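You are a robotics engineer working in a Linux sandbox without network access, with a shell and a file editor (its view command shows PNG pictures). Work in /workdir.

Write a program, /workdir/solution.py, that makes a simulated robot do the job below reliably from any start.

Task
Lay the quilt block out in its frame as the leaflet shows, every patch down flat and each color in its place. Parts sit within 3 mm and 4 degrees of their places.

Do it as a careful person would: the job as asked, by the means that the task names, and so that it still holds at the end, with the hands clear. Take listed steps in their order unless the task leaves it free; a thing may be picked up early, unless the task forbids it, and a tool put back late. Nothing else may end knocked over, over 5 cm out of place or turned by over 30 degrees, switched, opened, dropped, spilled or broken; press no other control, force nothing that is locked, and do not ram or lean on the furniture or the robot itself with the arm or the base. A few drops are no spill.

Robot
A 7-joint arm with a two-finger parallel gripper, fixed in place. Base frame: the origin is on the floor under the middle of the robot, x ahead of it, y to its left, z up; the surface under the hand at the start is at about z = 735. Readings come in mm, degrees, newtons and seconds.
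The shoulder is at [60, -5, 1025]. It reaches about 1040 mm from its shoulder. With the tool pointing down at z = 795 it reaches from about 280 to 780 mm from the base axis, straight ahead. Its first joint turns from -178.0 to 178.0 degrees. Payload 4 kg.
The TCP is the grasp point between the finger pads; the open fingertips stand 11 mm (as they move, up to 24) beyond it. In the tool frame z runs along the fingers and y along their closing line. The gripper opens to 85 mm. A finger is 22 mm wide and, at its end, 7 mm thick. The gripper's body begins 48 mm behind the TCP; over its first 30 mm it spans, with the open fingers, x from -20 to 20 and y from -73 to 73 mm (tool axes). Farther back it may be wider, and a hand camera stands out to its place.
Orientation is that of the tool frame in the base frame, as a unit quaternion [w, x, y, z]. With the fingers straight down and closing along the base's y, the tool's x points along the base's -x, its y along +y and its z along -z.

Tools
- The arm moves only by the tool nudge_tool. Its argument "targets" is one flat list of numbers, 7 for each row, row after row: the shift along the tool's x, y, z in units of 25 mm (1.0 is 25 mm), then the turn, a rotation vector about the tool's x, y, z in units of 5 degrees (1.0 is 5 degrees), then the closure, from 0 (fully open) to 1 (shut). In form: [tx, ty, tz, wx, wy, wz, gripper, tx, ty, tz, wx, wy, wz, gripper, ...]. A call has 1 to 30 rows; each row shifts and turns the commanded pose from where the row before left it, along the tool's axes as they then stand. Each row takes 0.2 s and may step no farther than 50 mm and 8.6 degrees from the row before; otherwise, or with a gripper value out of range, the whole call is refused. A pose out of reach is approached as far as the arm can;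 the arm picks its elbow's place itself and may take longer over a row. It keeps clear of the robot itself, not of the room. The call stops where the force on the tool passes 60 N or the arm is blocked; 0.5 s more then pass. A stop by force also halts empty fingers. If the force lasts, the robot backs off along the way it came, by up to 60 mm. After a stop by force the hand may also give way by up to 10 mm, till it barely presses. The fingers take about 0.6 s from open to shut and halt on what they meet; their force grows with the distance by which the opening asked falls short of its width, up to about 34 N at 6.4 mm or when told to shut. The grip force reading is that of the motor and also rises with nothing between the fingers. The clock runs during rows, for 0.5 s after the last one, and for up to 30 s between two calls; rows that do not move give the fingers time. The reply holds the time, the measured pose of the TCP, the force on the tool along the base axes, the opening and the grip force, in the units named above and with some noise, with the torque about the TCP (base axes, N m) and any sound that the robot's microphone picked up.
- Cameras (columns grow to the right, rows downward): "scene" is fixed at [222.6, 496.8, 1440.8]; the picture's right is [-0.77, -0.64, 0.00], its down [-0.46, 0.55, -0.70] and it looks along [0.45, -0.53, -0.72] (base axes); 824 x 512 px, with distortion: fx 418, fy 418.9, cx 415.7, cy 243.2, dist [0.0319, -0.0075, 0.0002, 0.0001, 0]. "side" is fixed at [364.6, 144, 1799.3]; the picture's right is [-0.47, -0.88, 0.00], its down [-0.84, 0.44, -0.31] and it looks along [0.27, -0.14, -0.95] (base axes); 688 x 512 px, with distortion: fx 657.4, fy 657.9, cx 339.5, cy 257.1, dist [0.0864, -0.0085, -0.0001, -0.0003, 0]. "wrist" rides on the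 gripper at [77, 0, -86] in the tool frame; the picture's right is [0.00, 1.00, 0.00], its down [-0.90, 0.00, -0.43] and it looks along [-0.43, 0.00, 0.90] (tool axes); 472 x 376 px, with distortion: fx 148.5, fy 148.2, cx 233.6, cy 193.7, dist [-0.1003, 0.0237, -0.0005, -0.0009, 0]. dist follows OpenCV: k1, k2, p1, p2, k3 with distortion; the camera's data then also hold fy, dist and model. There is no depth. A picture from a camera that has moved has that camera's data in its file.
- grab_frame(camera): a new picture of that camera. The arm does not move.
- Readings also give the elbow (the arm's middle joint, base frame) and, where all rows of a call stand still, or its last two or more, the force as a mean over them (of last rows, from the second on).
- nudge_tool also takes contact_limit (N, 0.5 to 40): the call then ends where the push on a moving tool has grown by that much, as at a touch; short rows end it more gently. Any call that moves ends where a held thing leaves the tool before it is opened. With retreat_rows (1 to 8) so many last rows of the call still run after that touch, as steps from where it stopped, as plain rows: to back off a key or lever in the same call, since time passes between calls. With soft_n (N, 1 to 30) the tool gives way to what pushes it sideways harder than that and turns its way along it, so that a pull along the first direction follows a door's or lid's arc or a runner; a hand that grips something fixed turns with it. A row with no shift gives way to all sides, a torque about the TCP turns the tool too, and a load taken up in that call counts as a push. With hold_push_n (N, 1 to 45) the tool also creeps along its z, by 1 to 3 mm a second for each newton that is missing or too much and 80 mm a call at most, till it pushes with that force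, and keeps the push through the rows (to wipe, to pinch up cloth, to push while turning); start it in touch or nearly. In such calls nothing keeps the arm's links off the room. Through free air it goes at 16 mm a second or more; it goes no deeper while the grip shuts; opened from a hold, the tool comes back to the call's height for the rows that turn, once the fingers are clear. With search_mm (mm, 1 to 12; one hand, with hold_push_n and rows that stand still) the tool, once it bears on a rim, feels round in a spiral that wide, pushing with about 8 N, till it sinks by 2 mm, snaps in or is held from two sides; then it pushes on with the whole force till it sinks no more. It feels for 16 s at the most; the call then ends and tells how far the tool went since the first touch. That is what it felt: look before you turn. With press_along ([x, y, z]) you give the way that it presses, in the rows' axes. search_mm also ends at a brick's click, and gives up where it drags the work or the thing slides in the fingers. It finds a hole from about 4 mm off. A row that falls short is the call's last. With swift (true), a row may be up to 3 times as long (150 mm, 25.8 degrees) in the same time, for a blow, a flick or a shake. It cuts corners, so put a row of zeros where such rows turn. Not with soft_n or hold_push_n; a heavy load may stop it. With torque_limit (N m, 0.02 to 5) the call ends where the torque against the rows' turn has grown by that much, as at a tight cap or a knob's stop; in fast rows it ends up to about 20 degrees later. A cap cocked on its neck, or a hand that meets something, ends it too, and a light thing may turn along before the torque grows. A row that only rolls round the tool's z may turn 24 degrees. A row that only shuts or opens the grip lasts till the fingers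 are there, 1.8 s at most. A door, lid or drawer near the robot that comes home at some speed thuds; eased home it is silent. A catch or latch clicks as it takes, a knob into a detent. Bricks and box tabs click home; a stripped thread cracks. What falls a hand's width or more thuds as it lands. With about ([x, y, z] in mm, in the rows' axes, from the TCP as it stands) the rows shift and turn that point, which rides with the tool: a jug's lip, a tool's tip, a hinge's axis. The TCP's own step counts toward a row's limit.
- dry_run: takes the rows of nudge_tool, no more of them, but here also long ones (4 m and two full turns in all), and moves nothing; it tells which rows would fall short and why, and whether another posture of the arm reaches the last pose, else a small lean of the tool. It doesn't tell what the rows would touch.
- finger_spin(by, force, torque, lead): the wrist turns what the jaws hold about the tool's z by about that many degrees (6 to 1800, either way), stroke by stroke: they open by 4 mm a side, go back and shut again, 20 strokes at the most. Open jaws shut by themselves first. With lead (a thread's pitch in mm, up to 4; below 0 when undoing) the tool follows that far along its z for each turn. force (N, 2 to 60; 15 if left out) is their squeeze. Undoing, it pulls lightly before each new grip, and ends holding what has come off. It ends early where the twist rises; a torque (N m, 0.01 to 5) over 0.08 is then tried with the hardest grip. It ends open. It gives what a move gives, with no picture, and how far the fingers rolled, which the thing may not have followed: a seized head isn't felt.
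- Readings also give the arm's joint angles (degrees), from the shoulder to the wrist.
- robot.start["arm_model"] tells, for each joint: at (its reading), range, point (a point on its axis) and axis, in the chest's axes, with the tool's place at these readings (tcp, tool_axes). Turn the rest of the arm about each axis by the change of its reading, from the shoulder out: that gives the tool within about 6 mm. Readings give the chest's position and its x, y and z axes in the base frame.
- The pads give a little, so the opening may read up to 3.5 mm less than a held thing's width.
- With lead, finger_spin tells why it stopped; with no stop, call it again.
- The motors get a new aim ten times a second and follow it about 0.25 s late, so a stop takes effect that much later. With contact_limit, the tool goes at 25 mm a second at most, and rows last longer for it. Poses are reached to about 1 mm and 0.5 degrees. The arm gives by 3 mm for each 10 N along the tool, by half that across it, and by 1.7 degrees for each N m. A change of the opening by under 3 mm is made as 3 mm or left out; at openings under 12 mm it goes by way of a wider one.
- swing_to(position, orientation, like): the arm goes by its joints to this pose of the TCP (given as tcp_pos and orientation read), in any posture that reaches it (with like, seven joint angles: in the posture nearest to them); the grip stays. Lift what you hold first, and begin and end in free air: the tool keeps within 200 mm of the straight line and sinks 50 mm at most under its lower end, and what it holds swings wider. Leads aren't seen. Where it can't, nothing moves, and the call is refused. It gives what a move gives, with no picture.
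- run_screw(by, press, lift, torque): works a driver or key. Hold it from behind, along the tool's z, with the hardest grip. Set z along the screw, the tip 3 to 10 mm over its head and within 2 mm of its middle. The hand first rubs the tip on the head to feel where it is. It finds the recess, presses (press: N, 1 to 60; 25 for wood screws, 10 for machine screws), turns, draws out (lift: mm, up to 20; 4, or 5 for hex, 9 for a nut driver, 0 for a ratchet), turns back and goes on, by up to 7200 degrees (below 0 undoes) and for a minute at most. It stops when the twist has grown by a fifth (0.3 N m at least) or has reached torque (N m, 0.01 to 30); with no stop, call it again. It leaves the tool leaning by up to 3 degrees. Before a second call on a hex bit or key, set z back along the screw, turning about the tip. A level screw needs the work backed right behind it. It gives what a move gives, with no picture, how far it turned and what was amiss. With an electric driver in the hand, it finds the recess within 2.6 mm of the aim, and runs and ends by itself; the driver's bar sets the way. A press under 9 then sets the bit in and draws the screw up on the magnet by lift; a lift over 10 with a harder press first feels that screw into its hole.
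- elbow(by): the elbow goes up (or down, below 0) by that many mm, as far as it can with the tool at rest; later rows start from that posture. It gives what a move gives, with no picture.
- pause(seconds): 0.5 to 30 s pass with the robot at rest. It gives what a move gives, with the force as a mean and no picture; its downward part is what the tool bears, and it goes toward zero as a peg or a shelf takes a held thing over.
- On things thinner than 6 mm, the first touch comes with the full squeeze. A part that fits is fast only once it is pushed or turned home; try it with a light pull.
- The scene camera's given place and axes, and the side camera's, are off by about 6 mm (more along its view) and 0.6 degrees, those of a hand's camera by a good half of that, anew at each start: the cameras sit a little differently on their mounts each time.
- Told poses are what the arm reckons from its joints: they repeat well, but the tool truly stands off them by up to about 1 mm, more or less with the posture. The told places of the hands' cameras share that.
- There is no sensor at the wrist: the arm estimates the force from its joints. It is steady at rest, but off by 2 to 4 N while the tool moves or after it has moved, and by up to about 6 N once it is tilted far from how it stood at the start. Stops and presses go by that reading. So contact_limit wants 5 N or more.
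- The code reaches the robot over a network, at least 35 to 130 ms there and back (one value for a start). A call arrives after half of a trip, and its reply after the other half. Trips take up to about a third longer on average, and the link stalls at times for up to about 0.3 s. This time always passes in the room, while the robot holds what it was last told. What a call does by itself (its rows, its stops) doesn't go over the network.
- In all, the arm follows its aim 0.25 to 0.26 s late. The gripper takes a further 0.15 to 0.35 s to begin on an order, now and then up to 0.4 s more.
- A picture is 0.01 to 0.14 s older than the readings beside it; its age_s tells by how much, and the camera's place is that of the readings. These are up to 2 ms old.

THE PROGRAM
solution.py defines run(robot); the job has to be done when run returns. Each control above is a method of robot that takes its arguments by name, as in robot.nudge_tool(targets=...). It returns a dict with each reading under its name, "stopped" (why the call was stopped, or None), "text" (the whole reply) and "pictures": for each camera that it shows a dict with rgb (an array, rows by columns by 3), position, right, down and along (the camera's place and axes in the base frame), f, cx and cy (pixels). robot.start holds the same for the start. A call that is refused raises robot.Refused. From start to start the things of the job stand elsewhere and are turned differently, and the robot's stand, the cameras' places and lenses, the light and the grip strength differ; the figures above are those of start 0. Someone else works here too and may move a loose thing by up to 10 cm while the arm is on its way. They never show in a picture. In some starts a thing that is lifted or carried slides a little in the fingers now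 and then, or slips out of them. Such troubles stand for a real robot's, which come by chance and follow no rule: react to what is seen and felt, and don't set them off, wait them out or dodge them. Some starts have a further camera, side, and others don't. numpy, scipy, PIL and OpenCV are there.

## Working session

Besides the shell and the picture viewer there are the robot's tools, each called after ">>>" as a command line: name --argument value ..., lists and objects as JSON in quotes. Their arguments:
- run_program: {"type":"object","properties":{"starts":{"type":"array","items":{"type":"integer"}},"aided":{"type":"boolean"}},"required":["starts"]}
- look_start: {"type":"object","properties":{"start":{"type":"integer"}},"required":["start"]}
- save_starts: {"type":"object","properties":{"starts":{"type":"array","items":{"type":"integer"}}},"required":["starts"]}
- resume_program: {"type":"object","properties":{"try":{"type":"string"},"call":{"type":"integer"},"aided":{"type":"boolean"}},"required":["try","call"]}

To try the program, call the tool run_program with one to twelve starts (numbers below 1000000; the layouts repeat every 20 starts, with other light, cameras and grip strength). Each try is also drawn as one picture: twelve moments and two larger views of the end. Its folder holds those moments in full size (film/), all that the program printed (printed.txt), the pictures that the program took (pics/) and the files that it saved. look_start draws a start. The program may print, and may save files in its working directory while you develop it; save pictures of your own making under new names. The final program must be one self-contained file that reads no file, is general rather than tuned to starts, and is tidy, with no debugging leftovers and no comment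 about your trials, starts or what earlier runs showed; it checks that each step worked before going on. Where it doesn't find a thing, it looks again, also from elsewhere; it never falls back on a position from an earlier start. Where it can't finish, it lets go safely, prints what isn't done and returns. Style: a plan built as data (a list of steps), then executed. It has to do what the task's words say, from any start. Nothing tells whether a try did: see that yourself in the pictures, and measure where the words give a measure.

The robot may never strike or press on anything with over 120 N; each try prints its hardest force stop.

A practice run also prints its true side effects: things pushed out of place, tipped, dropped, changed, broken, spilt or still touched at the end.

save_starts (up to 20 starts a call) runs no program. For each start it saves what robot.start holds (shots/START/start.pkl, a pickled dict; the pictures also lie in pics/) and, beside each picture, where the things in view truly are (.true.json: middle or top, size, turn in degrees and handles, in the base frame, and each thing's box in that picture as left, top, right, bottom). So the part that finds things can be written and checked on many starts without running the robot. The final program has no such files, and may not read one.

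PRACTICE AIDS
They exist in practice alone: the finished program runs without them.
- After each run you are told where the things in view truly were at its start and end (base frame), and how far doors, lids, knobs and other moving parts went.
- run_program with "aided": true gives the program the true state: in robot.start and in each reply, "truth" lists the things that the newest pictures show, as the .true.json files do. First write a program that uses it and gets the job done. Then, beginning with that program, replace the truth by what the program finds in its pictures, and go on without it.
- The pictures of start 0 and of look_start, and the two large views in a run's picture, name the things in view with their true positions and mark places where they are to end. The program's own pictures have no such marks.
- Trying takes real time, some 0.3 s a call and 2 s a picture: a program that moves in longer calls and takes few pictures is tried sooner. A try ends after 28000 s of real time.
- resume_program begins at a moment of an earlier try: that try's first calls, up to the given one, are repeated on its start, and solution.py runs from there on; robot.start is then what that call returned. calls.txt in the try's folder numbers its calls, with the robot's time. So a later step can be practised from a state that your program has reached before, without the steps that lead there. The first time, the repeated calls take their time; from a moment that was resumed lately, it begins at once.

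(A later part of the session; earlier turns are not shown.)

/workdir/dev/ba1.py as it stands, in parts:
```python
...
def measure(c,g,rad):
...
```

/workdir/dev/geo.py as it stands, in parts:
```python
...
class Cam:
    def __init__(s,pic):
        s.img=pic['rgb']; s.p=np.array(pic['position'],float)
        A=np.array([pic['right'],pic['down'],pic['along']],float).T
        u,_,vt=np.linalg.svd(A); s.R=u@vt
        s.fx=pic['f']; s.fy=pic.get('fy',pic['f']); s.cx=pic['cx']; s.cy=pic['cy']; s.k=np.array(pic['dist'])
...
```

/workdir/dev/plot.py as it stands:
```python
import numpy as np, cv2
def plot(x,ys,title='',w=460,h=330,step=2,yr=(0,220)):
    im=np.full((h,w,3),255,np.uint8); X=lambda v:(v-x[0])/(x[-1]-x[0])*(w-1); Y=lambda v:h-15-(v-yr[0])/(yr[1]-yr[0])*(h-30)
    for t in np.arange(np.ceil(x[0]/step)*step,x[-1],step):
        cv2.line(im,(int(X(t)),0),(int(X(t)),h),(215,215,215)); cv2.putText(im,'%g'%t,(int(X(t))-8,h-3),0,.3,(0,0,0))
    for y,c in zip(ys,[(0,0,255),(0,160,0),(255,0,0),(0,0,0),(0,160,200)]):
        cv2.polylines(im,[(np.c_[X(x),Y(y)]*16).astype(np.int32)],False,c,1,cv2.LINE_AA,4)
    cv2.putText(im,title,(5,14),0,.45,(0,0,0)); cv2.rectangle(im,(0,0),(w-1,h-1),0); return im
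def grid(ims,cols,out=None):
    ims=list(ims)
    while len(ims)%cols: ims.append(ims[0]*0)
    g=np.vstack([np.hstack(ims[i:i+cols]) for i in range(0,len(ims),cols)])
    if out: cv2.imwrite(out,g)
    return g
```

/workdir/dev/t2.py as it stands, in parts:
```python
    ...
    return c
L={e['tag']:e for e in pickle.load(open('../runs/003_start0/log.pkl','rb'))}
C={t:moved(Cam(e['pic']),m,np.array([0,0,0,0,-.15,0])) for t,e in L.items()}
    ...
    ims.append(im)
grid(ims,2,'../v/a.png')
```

View /workdir/v/a.png

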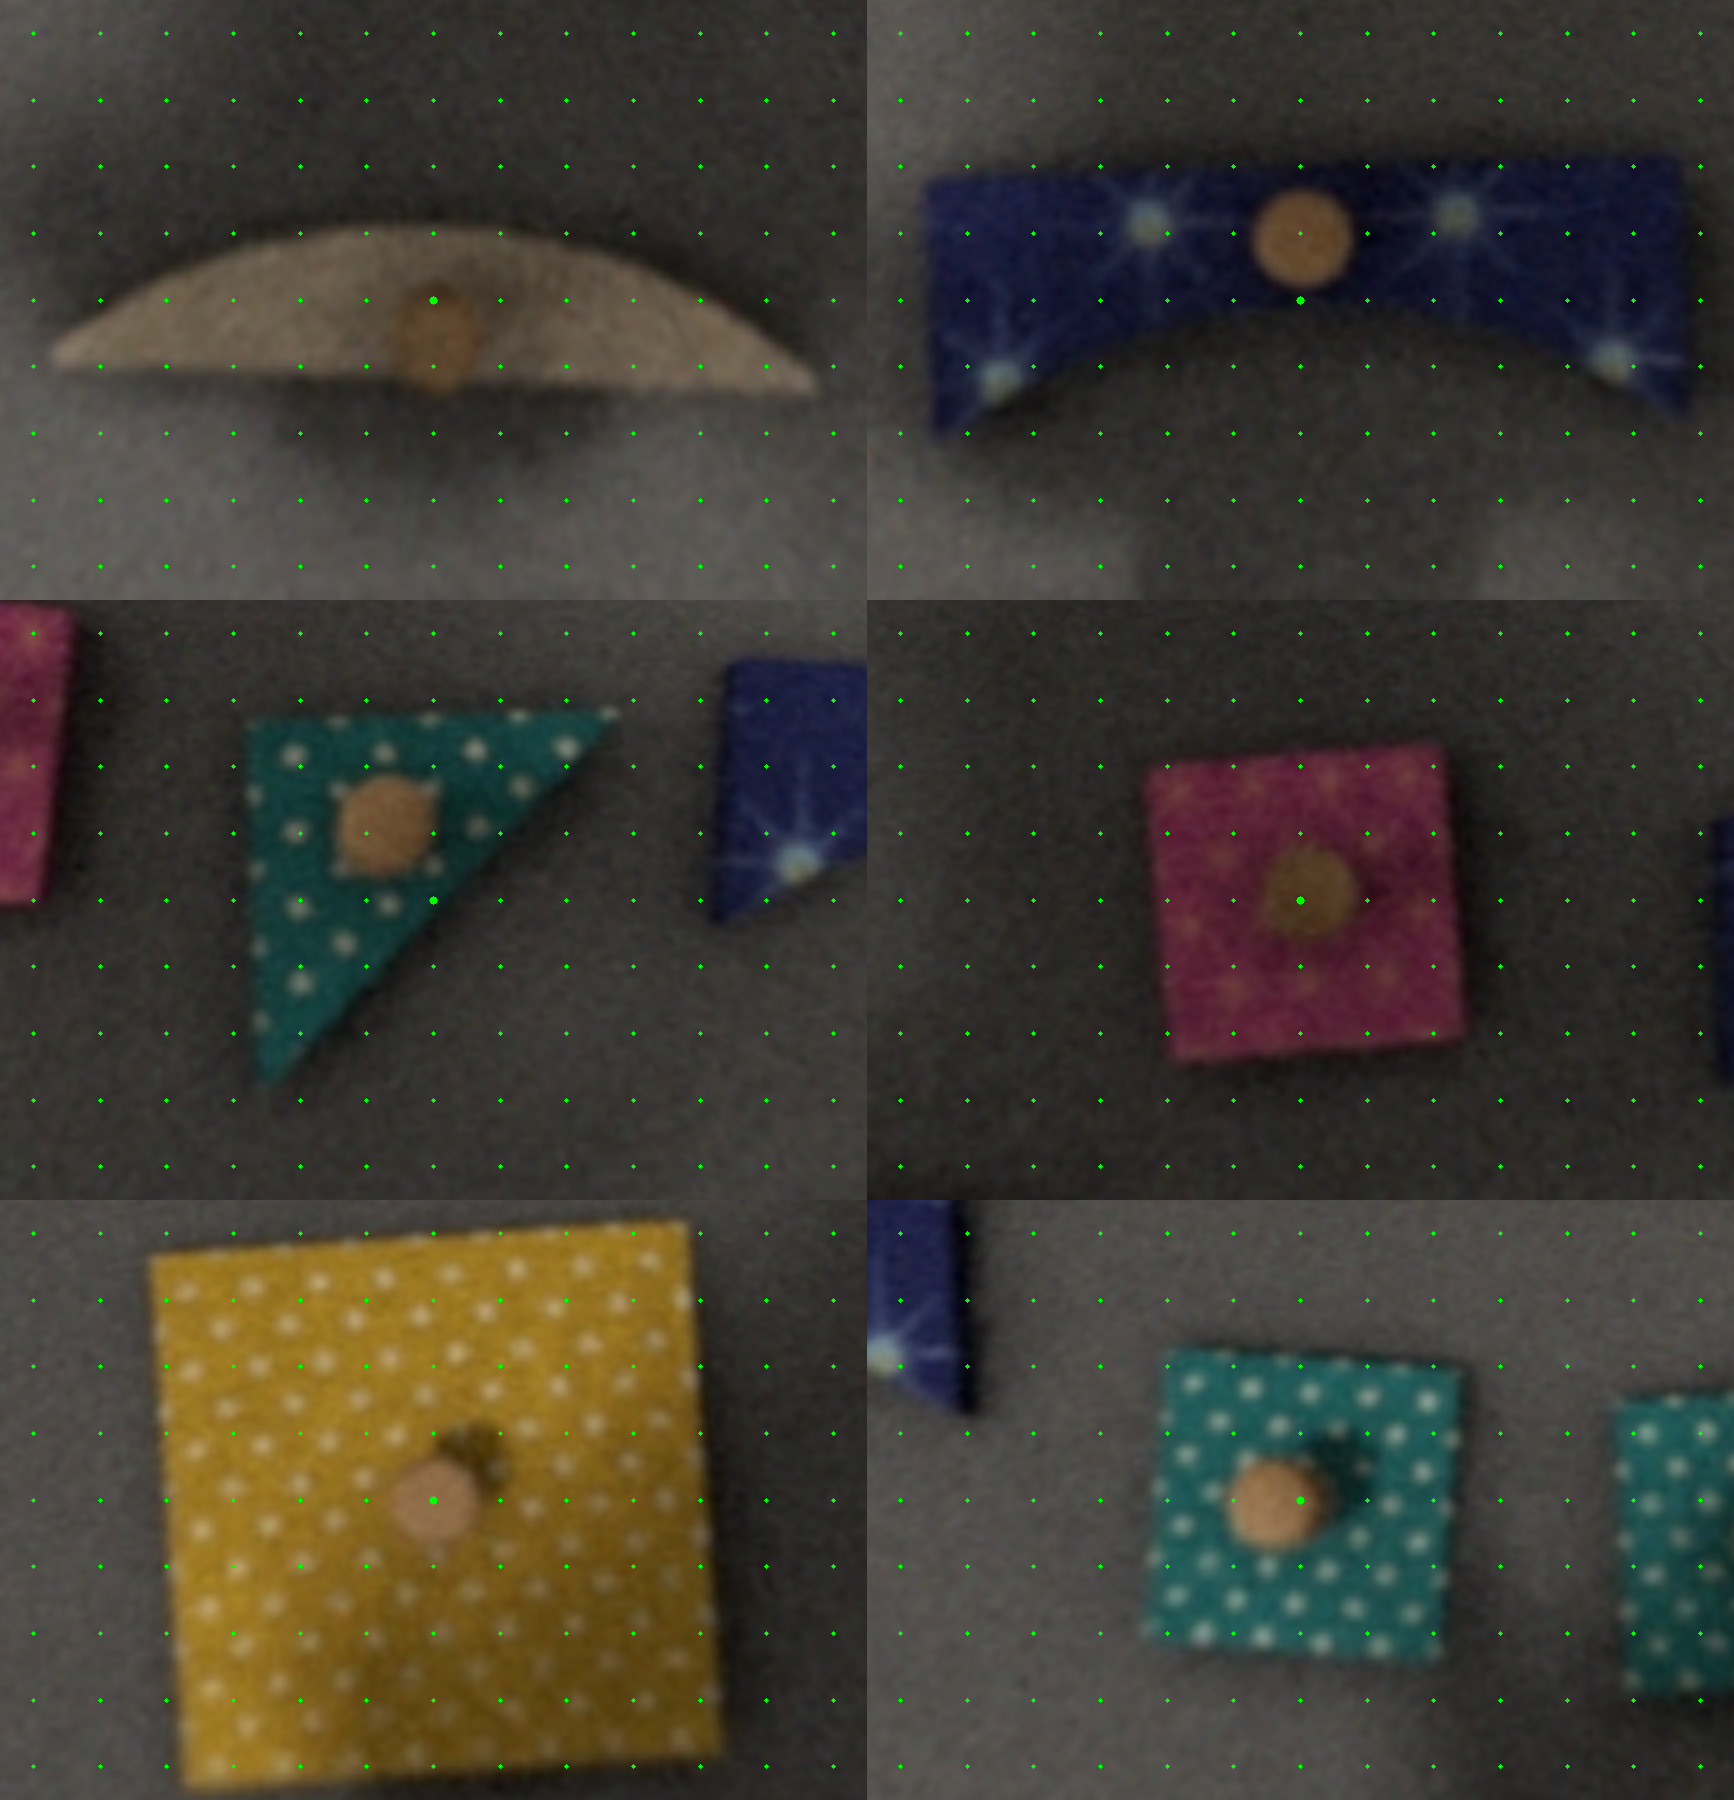

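```bash
cd /workdir/dev; cat > p1_model.py <<'EOF'
"""Lay out the quilt block in its frame.

The hand camera is calibrated on the frame's printed seams. Each patch is then taken by its
knob, lowered into free room beside its place, slid home under the camera and checked.
Lengths are in mm, angles in degrees, poses are 4 x 4 matrices in the base frame.
"""
from collections import namedtuple

import cv2
import numpy as np
from scipy.ndimage import gaussian_filter1d, maximum_filter
from scipy.optimize import least_squares
from scipy.spatial.transform import Rotation
from scipy.special import ndtr

# ---------------------------------------------------------------- the kit

CELL, BLOCK, APEX, ARC_END = 57.0, 101.0, 80.0, 59.0    # printed seams, from the middle
WALL, OUTER = 102.0, 120.0                              # half widths of the frame
RIM, FLOOR = 6.0, 14.0                                  # rim over floor, floor over mat
THICK, KNOB_RADIUS, KNOB_HEIGHT = 5.0, 6.5, 18.0
PLAY = 0.25                                             # a patch's edge inside its seam


def pose(x=0.0, y=0.0, z=0.0, yaw=0.0):
    c, s = np.cos(np.radians(yaw)), np.sin(np.radians(yaw))
    return np.array([[c, -s, 0, x], [s, c, 0, y], [0, 0, 1, z], [0, 0, 0, 1.0]])


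def turned(rotvec):
    out = np.eye(4)
    out[:3, :3] = Rotation.from_rotvec(rotvec, degrees=True).as_matrix()
    return out


def shifted(T, shift, rotvec=(0, 0, 0)):
    """T moved by shift and turned about its own origin, both along the outer axes."""
    out = T.copy()
    out[:3, :3] = turned(rotvec)[:3, :3] @ T[:3, :3]
    out[:3, 3] += shift
    return out


def difference(T, ref):
    """The shift and the turn that take ref to T."""
    turn = Rotation.from_matrix(T[:3, :3] @ ref[:3, :3].T).as_rotvec(degrees=True)
    return np.r_[T[:3, 3] - ref[:3, 3], turn]


def apply(T, points):
    return points @ T[:3, :3].T + T[:3, 3]


def at_height(points, z):
    return np.concatenate([points, np.full(points.shape[:-1] + (1,), float(z))], -1)


def yaw_of(T):
    return np.degrees(np.arctan2(T[1, 0], T[0, 0]))


def tilt_of(T):
    return np.degrees(np.arccos(min(1.0, abs(T[2, 2]))))


def wrap(angle, period=360.0):
    return (angle + period / 2) % period - period / 2


def unit(v):
    return v / np.maximum(np.linalg.norm(v, axis=-1, keepdims=True), 1e-9)


def line(a, b):
    return np.linspace(a, b, 25)


def seam_arc(grow=0.0, half=CELL):
    """The curved seam on the +x side of the block, running toward +y."""
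    rise = APEX - ARC_END
    radius = (CELL ** 2 + rise ** 2) / (2 * rise)
    angle = np.linspace(-1, 1, 25) * np.arcsin(half / (radius + grow))
    return np.c_[APEX - radius + (radius + grow) * np.cos(angle), (radius + grow) * np.sin(angle)]


def sides(*corners):
    return [line(a, b) for a, b in zip(corners, corners[1:] + corners[:1])]


def chop(edges, length, trim):
    """Cuts edges into pieces about that long, of nine points each, leaving out their ends."""
    pieces = []
    for edge in edges:
        run = np.r_[0, np.cumsum(np.linalg.norm(np.diff(edge, axis=0), axis=1))]
        if run[-1] > 2 * trim + 4:
            count = max(1, round((run[-1] - 2 * trim) / length))
            along = np.linspace(trim, run[-1] - trim, 9 * count)
            points = np.c_[np.interp(along, run, edge[:, 0]), np.interp(along, run, edge[:, 1])]
            pieces.append(points.reshape(count, 9, 2))
    return np.concatenate(pieces)


class Shape:
    """A patch's outline, counter-clockwise round its knob, with z = 0 on its top face."""

    def __init__(self, name, edges, knob, period, outward):
        self.name, self.knob, self.period = name, np.array(knob, float), period
        self.outward = np.array(outward, float)
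        edges = [edge - self.knob for edge in edges]
        self.outline = np.concatenate([edge[:-1] for edge in edges])
        self.pieces = at_height(chop(edges, 11.0, 3.0), 0.0)
        self.radius = np.linalg.norm(self.outline, axis=1).max()


def make_shapes(play=PLAY):
    near, far, half = CELL + play, BLOCK - play, CELL - play
    slant = play * np.sqrt(2)
    hollow, bulge = seam_arc(play, half), seam_arc(-play, half)
    tip = CELL - slant
    return {shape.name: shape for shape in (
        Shape("corner square", sides((near, near), (far, near), (far, far), (near, far)),
              (79.0, 79.0), 90, (1, 1)),
        Shape("arch", sides(hollow[0], (far, -half), (far, half), hollow[-1])[:3] + [hollow[::-1]],
              (90.5, 0.0), 360, (1, 0)),
        Shape("curve", sides(bulge[-1], (near, half), (near, -half), bulge[0])[:3] + [bulge],
              (68.5, 0.0), 360, (1, 0)),
        Shape("triangle", sides((half, play + slant), (half, half), (play + slant, half)),
              (38.0, 38.0), 360, (1, 1)),
        Shape("large square", sides((tip, 0), (0, tip), (-tip, 0), (0, -tip)),
              (0.0, 0.0), 90, (0, 0)))}


SHAPES = make_shapes()


def four_times(edges):
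    return [edge @ pose(yaw=90 * k)[:2, :2].T for k in range(4) for edge in edges]


SEAMS = at_height(chop(four_times([
    line((CELL, -98), (CELL, -61)), line((CELL, -54), (CELL, -4)), line((CELL, 4), (CELL, 54)),
    line((CELL, 61), (CELL, 98)), line((CELL - 3, 3), (3, CELL - 3)), seam_arc(0, 50)]), 10.0, 2.0), 0.0)
RIM_EDGE = at_height(chop(four_times([line((OUTER, -OUTER), (OUTER, OUTER))]), 10.0, 5.0), RIM)
EOF
cat > p2_view.py <<'EOF'


# ---------------------------------------------------------------- pictures

FINGER_HALF_WIDTH, FINGER_THICK, FINGER_REACH = 11.0, 7.0, 24.0
BLUR = 1.0                                              # of an edge in a picture, pixels
Marks = namedtuple("Marks", "points normals targets sigma")


def camera_pose(picture):
    u, _, vt = np.linalg.svd(np.array([picture["right"], picture["down"], picture["along"]]).T)
    T = np.eye(4)
    T[:3, :3], T[:3, 3] = u @ vt, picture["position"]
    return T


class View:
    """A picture of the hand camera, with the tool's pose and the opening at that time."""

    def __init__(self, picture, tool_in_camera, opening, mount, balance):
        self.picture, self.opening = picture, opening
        self.told = camera_pose(picture)
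        self.tool = self.told @ tool_in_camera
        self.image = np.asarray(picture["rgb"], np.float32) * np.float32(balance)
        self.correct(mount)

    def correct(self, mount, drift=np.zeros(6)):
        """mount: shift, turn, zoom and centre of the camera; drift: the arm's error here."""
        camera = self.told @ shifted(np.eye(4), mount[:3], mount[3:6])
        self.camera = shifted(camera, drift[:3], drift[3:])
        self.eye = self.camera[:3, 3]
        picture = self.picture
        self.focal = np.array([picture["f"], picture.get("fy", picture["f"])]) * (1 + mount[6])
        self.centre = np.array([picture["cx"], picture["cy"]]) + mount[7:9]

    def project(self, points):
        local = (points - self.eye) @ self.camera[:3, :3]
        x, y = np.moveaxis(local[..., :2] / np.maximum(local[..., 2:], 1.0), -1, 0)
        k1, k2, p1, p2, k3 = self.picture.get("dist", np.zeros(5))
        r2 = np.minimum(x * x + y * y, 9.0)
        radial = 1 + r2 * (k1 + r2 * (k2 + r2 * k3))
        return np.stack([x * radial + 2 * p1 * x * y + p2 * (r2 + 2 * x * x),
                         y * radial + 2 * p2 * x * y + p1 * (r2 + 2 * y * y)], -1) * self.focal + self.centre

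    def sample(self, pixels):
        grid = pixels.reshape(len(pixels), -1, 2).astype(np.float32)
        values = cv2.remap(self.image, grid, None, cv2.INTER_CUBIC, borderMode=cv2.BORDER_REPLICATE)
        return np.maximum(values, 0).reshape(pixels.shape[:-1] + (3,))

    def sees(self, points, margin=2.5):
        """Which points lie in the picture and are not behind the gripper."""
        pixels = self.project(points)
        seen = ((pixels > 5) & (pixels < np.array(self.image.shape[1::-1]) - 6)).all(-1)
        to_tool = np.linalg.inv(self.tool)
        eye = apply(to_tool, self.eye)
        ray = apply(to_tool, points) - eye
        for x in np.linspace(-1, 1, 5) * (FINGER_HALF_WIDTH + margin):
            share = (x - eye[0]) / np.minimum(ray[..., 0], -1e-6)
            y = np.abs(eye[1] + share * ray[..., 1]) - self.opening / 2
            back = FINGER_REACH - eye[2] - share * ray[..., 2]
            thick = FINGER_THICK + np.interp(back, [8, 12, 36], [0, 5, 11])
            finger = (back > -margin) & (y > -margin) & (y < thick + margin)
            seen &= ~((share < 1.02) & (finger | (back > 36 - margin)))
        return seen

    def hidden_by(self, points, patches, margin):
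        """Which points lie behind or right beside these (shape, pose) patches."""
        mask = np.zeros(self.image.shape[:2], np.uint8)
        for shape, T in patches:
            for z in (0.0, -THICK):
                outline = self.project(apply(T, at_height(shape.outline, z)))
                cv2.fillPoly(mask, [outline.round().astype(np.int32)], 1)
        mask = cv2.dilate(mask, np.ones((2 * margin + 1,) * 2, np.uint8))
        pixels = np.clip(self.project(points).round().astype(int), 0, np.array(mask.shape[::-1]) - 1)
        hidden = mask[pixels[..., 1], pixels[..., 0]] > 0
        for _, T in patches:
            hidden |= self.behind_knob(points, T)
        return hidden

    def behind_knob(self, points, T, margin=2.5):
        to_patch = np.linalg.inv(T)
        eye, local = apply(to_patch, self.eye), apply(to_patch, points)
        hidden = np.zeros(points.shape[:-1], bool)
        for z in np.linspace(0, KNOB_HEIGHT, 5):
            share = (z - eye[2]) / (local[..., 2:] - eye[2])
            hidden |= np.linalg.norm((eye + share * (local - eye))[..., :2], axis=-1) < KNOB_RADIUS + margin
        return hidden

    def profiles(self, pieces, offsets):
        """Colours across each piece of an edge, outward, with its middle and its normal."""
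        pixels = self.project(pieces)
        along = unit(pixels[:, -1] - pixels[:, 0])
        normals = np.c_[-along[:, 1], along[:, 0]]
        grid = pixels[:, :, None] + normals[:, None, None] * offsets[:, None]
        return np.sort(self.sample(grid), axis=1)[:, 2:-2].mean(1), pixels[:, 4], normals


def peak(score, offsets):
    """Where each row has its highest score, between samples, and that score (0 at an end)."""
    rows, best = np.arange(len(score)), score.argmax(1)
    i = np.clip(best, 1, len(offsets) - 2)
    a, b, c = score[rows, i - 1], score[rows, i], score[rows, i + 1]
    between = np.clip((a - c) / np.minimum(2 * (a - 2 * b + c), -1e-9), -1, 1)
    return offsets[i] + between * (offsets[1] - offsets[0]), b, best == i


def frame_marks(view, T, reach, patches=()):
    """Finds the printed seams and the rim's outer edge within reach pixels of pose T.

    Also gives how many pieces should have been in sight."""
    offsets = np.arange(-reach - 3, reach + 3.1, 0.5)
    found, expected = [], 0
    for model in (SEAMS, RIM_EDGE):
        pieces = apply(T, model)
        use = (view.sees(pieces, 4.0) & ~view.hidden_by(pieces, patches, 4)).all(1)
        if model is RIM_EDGE:
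            along = unit(pieces[:, -1] - pieces[:, 0])
            use &= ((view.eye - pieces[:, 4]) * np.cross(along, [0, 0, 1])).sum(1) < 2.0
        if not use.any():
            continue
        colours, middles, normals = view.profiles(pieces[use], offsets)
        if model is SEAMS:
            score = gaussian_filter1d(np.log(colours.mean(2) + 5), 2, axis=1, order=2) / 0.003
        else:
            warmth = colours[..., 0] - colours[..., 2]
            score = -gaussian_filter1d(warmth, 2, axis=1, order=1) / (0.025 * colours[..., 0].max(1)[:, None] + 0.5)
        where, height, inside = peak(score[:, 6:-6], offsets[6:-6])
        good = inside & (height > 1)
        found.append((model[use, 4][good], normals[good], (middles + normals * where[:, None])[good],
                      np.full(good.sum(), 0.25)))
        expected += use.sum()
    return join_marks(found), expected


def join_marks(found):
    empty = (np.zeros((0, 3)), np.zeros((0, 2)), np.zeros((0, 2)), np.zeros(0))
    return Marks(*[np.concatenate(part) for part in zip(empty, *found)])


def patch_marks(view, shape, T, reach, others=()):
    """Finds a patch's outline within reach pixels of pose T.

    Each profile is matched with: top colour, the same colour in shade on the side face, and
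    any colour beyond. Also gives how many pieces should have been in sight."""
    pieces = apply(T, shape.pieces)
    use = (view.sees(pieces) & ~view.behind_knob(pieces, T)).mean(1) > 0.85
    for _, other in others:
        use &= view.behind_knob(pieces, other, 1.0).mean(1) < 0.25
    if not use.any():
        return join_marks([]), 0
    offsets = np.arange(-reach - 4, reach + 8.1, 0.5)
    colours, middles, normals = view.profiles(pieces[use], offsets)
    foot = view.project(pieces[use, 4] - THICK * T[:3, 2])
    side = np.clip(((foot - middles) * normals).sum(1), 0, 5)[:, None, None, None]
    shifts = np.arange(-reach, reach + 0.1, 0.25)
    shades = np.linspace(0.2, 1.0, 5)
    s = (offsets - shifts[:, None])[None, :, None]
    window = ndtr(s + 3.0) * ndtr(side + 3.0 - s)
    beyond = ndtr((s - side) / BLUR)
    top = 1 - ndtr(s / BLUR)
    own = top + shades[:, None] * (1 - top - beyond)
    window, beyond = np.broadcast_to(window, own.shape), np.broadcast_to(beyond, own.shape)
    aa, ab, bb = [(window * u * v).sum(-1)[..., None] for u, v in ((own, own), (own, beyond), (beyond, beyond))]
    ay, by, yy, y = [np.einsum("nsko,noc->nskc", u, v) for u, v in (
        (window * own, colours), (window * beyond, colours), (window, colours ** 2), (window, colours))]
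    inner, outer = (bb * ay - ab * by) / (aa * bb - ab * ab), (aa * by - ab * ay) / (aa * bb - ab * ab)
    misfit = (yy - inner * ay - outer * by).sum(-1)
    spread = (yy - y * y / window.sum(-1)[..., None]).sum(-1)
    colour = patch_colour(view, shape, T)
    off_hue = np.linalg.norm(unit(inner + 4) - unit(colour + 4), axis=-1)
    cost = np.log((misfit + 60) / (spread + 60)) + ((shades - 0.55) / 0.8) ** 2 + (off_hue / 0.12) ** 2
    where, height, inside = peak(-cost.min(2), shifts)
    good = inside & (height > 0.7)
    sigma = 0.25 + 0.05 * side.ravel() + 0.6 * np.exp(-np.maximum(height, 0))
    return Marks(shape.pieces[use, 4][good], normals[good], (middles + normals * where[:, None])[good],
                 sigma[good]), use.sum()


def patch_colour(view, shape, T):
    """The middle colour of the patch's top, a little inside its outline."""
    along = unit(shape.pieces[:, -1] - shape.pieces[:, 0])
    points = apply(T, shape.pieces - 4.0 * np.cross(along, [0, 0, 1])[:, None])
    use = view.sees(points) & ~view.behind_knob(points, T)
    return np.median(view.sample(view.project(points))[use], axis=0) if use.any() else np.ones(3)


def misses(view, T, marks):
    return ((view.project(apply(T, marks.points)) - marks.targets) * marks.normals).sum(1)


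Fit = namedtuple("Fit", "pose share count")


def fit_pose(view, measure, prior, sigma, reaches, start=None, heading=0.0):
    """Fits a pose to the marks that measure(pose, reach) finds.

    sigma says how far it may leave the prior: three shifts and three turns, along axes turned
    by heading. The share of the expected marks that agree tells how good the fit is."""
    axes = np.kron(np.eye(2), pose(yaw=heading)[:3, :3].T) / np.array(sigma, float)[:, None]
    T = prior if start is None else start
    for reach in reaches:
        marks, expected = measure(T, reach)
        if len(marks.points) < 4:
            return Fit(T, 0.0, 0)
        for widen in (2.0 * reach, reach, reach / 2, 1.0, 1.0):
            r = misses(view, T, marks)
            J = np.stack([(misses(view, shifted(T, d[:3], d[3:]), marks) - r) / 0.01
                          for d in 0.01 * np.eye(6)], 1)
            weight = 1 / (marks.sigma ** 2 + (r / (1.5 * max(widen, 1.0))) ** 2)
            step = -np.linalg.solve(J.T @ (J * weight[:, None]) + axes.T @ axes,
                                    J.T @ (weight * r) + axes.T @ axes @ difference(T, prior))
            T = shifted(T, step[:3], step[3:])
    count = int((np.abs(misses(view, T, marks)) < 0.8).sum())
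    return Fit(T, count / max(expected, 1), count)


def calibrate(views, frame, patches=()):
    """Adjusts the camera's mount and the frame's pose to several views of the frame."""
    sigma = np.r_[20, 20, 20, 0.3, 0.3, 5, 3, 3, 3, 0.4, 0.4, 0.4, 0.01, 1, 1,
                  np.tile([0.4, 0.4, 0.4, 0.08, 0.08, 0.08], len(views))]

    def settle(x):
        for view, drift in zip(views, x[15:].reshape(-1, 6)):
            view.correct(x[6:15], drift)
        return shifted(frame, x[:3], x[3:6])

    def residuals(x, found, scale):
        T = settle(x)
        r = np.concatenate([misses(view, T, marks) for view, (marks, _) in zip(views, found)]) / scale
        return np.r_[np.sign(r) * np.sqrt(4 * np.log1p(r * r / 4)), x / sigma]

    x = np.zeros(len(sigma))
    for reach in (9, 6, 3, 2):
        T = settle(x)
        found = [frame_marks(view, T, reach, patches) for view in views]
        x = least_squares(residuals, x, x_scale=sigma, args=(found, 0.1 * reach), max_nfev=12).x
    T = settle(x)
    agree = sum((np.abs(misses(view, T, marks)) < 0.6).sum() for view, (marks, _) in zip(views, found))
    return x[6:15], T, agree / max(1, sum(expected for _, expected in found))
EOF
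cat > lib.py <<'EOF'
import pickle,json,glob,os,sys,time
D=os.path.dirname(os.path.abspath(__file__))
for f in sorted(glob.glob(D+'/p[0-9]_*.py')): exec(compile(open(f).read(),f,'exec'))
from plot import plot,grid
np.set_printoptions(suppress=True,linewidth=200,precision=2)
TIC=None
def tool_in_cam():
    T=np.eye(4); a=np.array([-.4305,0,.9026]); T[:3,:3]=np.array([[0,1,0],np.cross(a,[0,1,0]),a]).T; T[:3,3]=[76.8,0,-86.2]; return np.linalg.inv(T)
def draw(view,items,marks=(),k=3,box=None):
    im=cv2.resize(np.clip(view.image[:,:,::-1]*1.3,0,255).astype(np.uint8),None,fx=k,fy=k,interpolation=cv2.INTER_CUBIC)
    f=lambda uv:(((uv+.5)*k-.5)*16).astype(np.int32)
    for sh,T in items:
        cv2.polylines(im,[f(view.project(apply(T,at_height(sh.outline,0))))],True,(0,255,0),1,cv2.LINE_AA,4)
        a=np.linspace(0,6.283,24); cv2.polylines(im,[f(view.project(apply(T,at_height(np.c_[np.cos(a),np.sin(a)]*KNOB_RADIUS,KNOB_HEIGHT))))],True,(0,255,0),1,cv2.LINE_AA,4)
    for m in marks:
        for t in m.targets: cv2.circle(im,tuple(int(v) for v in f(t)),28,(0,0,255),-1,cv2.LINE_AA,4)
    if box: im=im[box[1]*k:box[3]*k,box[0]*k:box[2]*k]
    return im
EOF
cat > t3.py <<'EOF'
from lib import *
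L={e['tag']:e for e in pickle.load(open('../runs/003_start0/log.pkl','rb'))}
V={t:View(e['pic'],tool_in_cam(),25.5,np.zeros(9),np.ones(3)) for t,e in L.items()}
t=time.time()
m,F,q=calibrate([V[t] for t in ('f0','f2','f4','f5','f7')],pose(633,3,755,1)); print(m,F[:3,3],difference(F,pose()),q,time.time()-t)
for v in V.values(): v.correct(m)
S=SEAMS
for t in V:
    if t[0]=='f':
        v=V[t]; f=fit_pose(v,lambda T,r:frame_marks(v,T,r),F,[5,5,.7,.15,.15,2],(4,2))
        big=[(Shape('x',sides((-100,-100),(100,-100),(100,100),(-100,100)),(0,0),90,(0,0)),F@pose(z=5))]
        g=fit_pose(v,lambda T,r:frame_marks(v,T,r,big),F,[5,5,.7,.15,.15,2],(4,2))
        print(t,difference(f.pose,F),round(f.share,2),f.count,difference(g.pose,f.pose),round(g.share,2),g.count)
P=[('curve',(596,215),-2),('arch',(755,215),2),('arch',(680,216),-3),('curve',(531,215),3),('triangle',(665,325),2),('corner square',(750,335),5),('corner square',(680,395),-6),('large square',(742,-360),49),('corner square',(640,-325),-4),('triangle',(544,-330),-2)]
ims=[]
for n,(x,y),yaw in P:
    sh=SHAPES[n]; print(n)
    for t,v in V.items():
        if t[0]=='p' and np.hypot(*(v.eye[:2]-[x,y]))<110:
            T0=pose(x,y,F[2,3]-9,yaw); t0=time.time()
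            f=fit_pose(v,lambda T,r:patch_marks(v,sh,T,r),T0,[5,5,.01,.01,.01,5],(5,3,2)); t0=time.time()-t0
            g=fit_pose(v,lambda T,r:patch_marks(v,sh,T,r),f.pose,[5,5,10,.01,.01,5],(2,2))
            mk,_=patch_marks(v,sh,f.pose,2); r=misses(v,f.pose,mk)
            print('   %-14s'%t,(v.eye[:2]-[x,y]).round(),f.pose[:2,3],'%.2f'%yaw_of(f.pose),'%.2f'%f.share,f.count,'dz %.2f'%(g.pose[2,3]-f.pose[2,3]),'mean %.2f sd %.2f'%(r.mean(),r.std()),'%.2fs'%t0)
            u=v.project(f.pose[:3,3]).astype(int); u=np.clip(u,[70,45],[400,330])
            ims.append(draw(v,[(sh,f.pose)],[mk],3,(u[0]-70,u[1]-45,u[0]+70,u[1]+45)))
grid(ims[::2][:24],4,'../v/a.png')
EOF
python3 t3.py
```

```text
[ 0.67 -2.15 -0.89  0.05  0.11 -0.22  0.01 -0.45 -0.18] [629.62  -0.21 760.49] [629.62  -0.21 760.49  -0.06   0.16  -0.19] 0.9829787234042553 0.5925946235656738
f0 [ 0.08  0.17 -0.03  0.03  0.06  0.01] 0.99 170 [-0.07  0.1   0.04 -0.06 -0.05  0.02] 1.0 67
f1 [-0.14 -0.11  0.13  0.07  0.01  0.01] 1.0 137 [ 0.03  0.1  -0.01 -0.08  0.03  0.  ] 1.0 51
f2 [-0.08 -0.1  -0.04 -0.04 -0.01  0.01] 0.99 124 [-0.14  0.05  0.03 -0.02 -0.06  0.02] 1.0 49
f3 [-0.06  0.06  0.31  0.05 -0.04 -0.02] 0.99 126 [ 0.05  0.08 -0.13 -0.1  -0.01  0.01] 1.0 44
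f4 [ 0.02  0.05 -0.   -0.01  0.07 -0.02] 1.0 133 [ 0.07 -0.01 -0.13  0.01 -0.02 -0.  ] 1.0 52
f5 [-0.04 -0.07  0.17  0.06 -0.08  0.02] 0.98 140 [-3.55  0.12 -0.08 -0.06  0.08 -0.01] 1.0 29
f6 [-0.29 -0.05  0.08 -0.05  0.02 -0.05] 1.0 171 [ 0.05 -0.11  0.06  0.05  0.03  0.01] 1.0 68
f7 [-0.08  0.01  0.03 -0.07 -0.01 -0.03] 1.0 134 [ 0.03 -0.03 -0.02  0.04  0.02  0.  ] 1.0 53
f8 [-0.18 -0.21  0.19 -0.03  0.   -0.03] 0.99 118 [ 0.03 -0.12 -0.    0.07  0.02  0.02] 1.0 41
curve
   p560_215_90    [-36. -79.] [595.49 212.74] -3.03 1.00 10 dz -1.69 mean 0.05 sd 0.17 0.02s
   p560_215_180   [43. -1.] [595.33 214.63] -2.26 1.00 19 dz 2.12 mean -0.15 sd 0.27 0.03s
   p560_215_270   [-34.  79.] [595.42 216.31] -1.87 1.00 11 dz 3.77 mean -0.04 sd 0.12 0.02s
   p560_340_90    [-36.  45.] [595.42 215.75] -1.69 0.87 13 dz 2.19 mean -0.21 sd 0.37 0.02s
   p660_340_90    [64. 45.] [594.83 213.17] -2.35 0.86 12 dz 0.86 mean -0.20 sd 0.52 0.02s
arch
   p680_215_270   [-73.  79.] [754.41 214.23] 1.76 0.89 16 dz 1.82 mean -0.14 sd 0.20 0.03s
   p680_215_180   [ 5. -1.] [754.43 214.62] 1.74 0.81 21 dz 0.44 mean -0.13 sd 0.42 0.04s
   p680_215_90    [-75. -80.] [754.25 214.58] 1.78 0.83 15 dz 0.33 mean -0.06 sd 0.14 0.03s
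   p660_340_90    [-95.  45.] [753.99 214.75] 1.92 0.94 16 dz 1.64 mean -0.16 sd 0.15 0.02s
arch
   p560_215_180   [-41.  -2.] [678.95 214.17] -3.26 0.76 19 dz 0.02 mean -0.01 sd 0.56 0.04s
   p680_215_270   [ 2. 78.] [679.25 214.56] -3.61 0.65 11 dz -0.15 mean 0.03 sd 0.77 0.03s
   p680_215_180   [80. -2.] [679.27 214.74] -3.43 0.89 16 dz 0.54 mean -0.10 sd 0.27 0.03s
   p680_215_90    [ -0. -81.] [679.6  214.67] -3.29 0.75 15 dz 2.55 mean -0.21 sd 0.49 0.03s
   p660_340_90    [-20.  44.] [679.04 215.09] -3.44 0.89 16 dz 2.81 mean -0.05 sd 0.44 0.02s
curve
   p560_215_90    [ 29. -79.] [530.45 213.68] 2.88 1.00 11 dz 2.28 mean -0.05 sd 0.10 0.02s
   p560_215_180   [108.  -1.] [531. 215.] 3.00 0.00 0 dz 0.00 mean 0.31 sd 0.08 0.00s
   p560_215_270   [31. 79.] [530.29 216.39] 2.89 1.00 11 dz 3.17 mean -0.06 sd 0.14 0.02s
   p560_340_90    [29. 45.] [530.23 214.98] 2.97 1.00 15 dz 1.04 mean -0.22 sd 0.33 0.03s
triangle
   p560_215_270   [-103.  -31.] [665.01 324.01] 1.73 1.00 15 dz -1.13 mean 0.11 sd 0.16 0.02s
   p680_215_270   [ 17. -31.] [665.01 324.51] 1.59 0.94 16 dz -2.39 mean 0.34 sd 0.22 0.03s
   p560_340_180   [-25.  14.] [664.15 324.77] 1.91 1.00 17 dz -0.51 mean 0.07 sd 0.15 0.02s
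   p660_340_270   [-3. 93.] [663.73 324.13] 0.89 1.00 7 dz 1.37 mean -0.00 sd 0.34 0.02s
   p660_340_180   [75. 14.] [664.31 324.77] 1.93 1.00 15 dz 0.32 mean -0.05 sd 0.23 0.02s
   p660_340_90    [ -5. -65.] [664.75 324.99] 2.12 1.00 16 dz 1.78 mean -0.15 sd 0.18 0.02s
corner square
   p680_215_270   [-68. -41.] [750.08 334.42] 4.81 1.00 12 dz 1.18 mean -0.22 sd 0.10 0.02s
   p660_340_180   [-10.   4.] [749.4  334.29] 4.59 1.00 12 dz 2.86 mean -0.48 sd 0.18 0.02s
corner square
   p680_215_270   [   2. -101.] [680. 395.] -6.00 0.00 0 dz 0.00 mean -1.06 sd 0.12 0.00s
   p560_340_180   [-40. -56.] [679.47 394.74] -6.49 1.00 12 dz 1.76 mean -0.23 sd 0.39 0.02s
   p660_340_270   [-18.  23.] [679.5  394.37] -5.99 1.00 12 dz 1.72 mean -0.26 sd 0.05 0.02s
   p660_340_180   [ 60. -56.] [679.09 394.77] -6.74 1.00 12 dz 2.16 mean -0.26 sd 0.19 0.02s
large square
   p680_-215_90   [-63.  66.] [ 740.69 -359.7 ] 48.67 1.00 17 dz 0.24 mean -0.04 sd 0.19 0.03s
   p560_-360_180  [-104.   -1.] [ 740.59 -360.58] 48.81 1.00 10 dz 0.65 mean -0.05 sd 0.26 0.02s
   p660_-360_180  [-3. -2.] [ 740.88 -360.38] 48.75 1.00 28 dz 0.42 mean -0.12 sd 0.13 0.04s
corner square
   p560_-215_90   [-82.  30.] [ 639.04 -325.45] -4.12 1.00 12 dz 1.87 mean -0.29 sd 0.17 0.02s
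   p560_-215_180  [ -1. 108.] [ 638.9  -325.53] -3.97 0.91 10 dz 1.21 mean -0.03 sd 0.58 0.02s
   p680_-215_90   [39. 31.] [ 638.98 -324.74] -4.19 1.00 12 dz 1.34 mean -0.23 sd 0.16 0.02s
   p560_-360_180  [ -2. -36.] [ 638.7  -325.07] -4.22 1.00 12 dz 0.04 mean 0.02 sd 0.17 0.02s
   p560_-360_270  [-80.  43.] [ 639.46 -325.59] -4.20 1.00 12 dz 1.23 mean -0.21 sd 0.24 0.02s
   p660_-360_270  [20. 43.] [ 638.63 -325.07] -4.06 1.00 12 dz -0.22 mean 0.05 sd 0.19 0.02s
   p660_-360_180  [ 99. -37.] [ 636.13 -324.27] -4.19 1.00 7 dz -1.28 mean 0.07 sd 0.13 0.02s
triangle
   p560_-215_90   [14. 35.] [ 543.91 -329.95] -2.24 1.00 15 dz 1.31 mean -0.20 sd 0.18 0.02s
   p560_-360_180  [ 94. -31.] [ 543.98 -329.76] -2.79 1.00 10 dz 2.33 mean -0.12 sd 0.16 0.02s
   p560_-360_270  [16. 48.] [ 544.18 -330.19] -2.12 1.00 15 dz 0.22 mean -0.04 sd 0.11 0.02s
```

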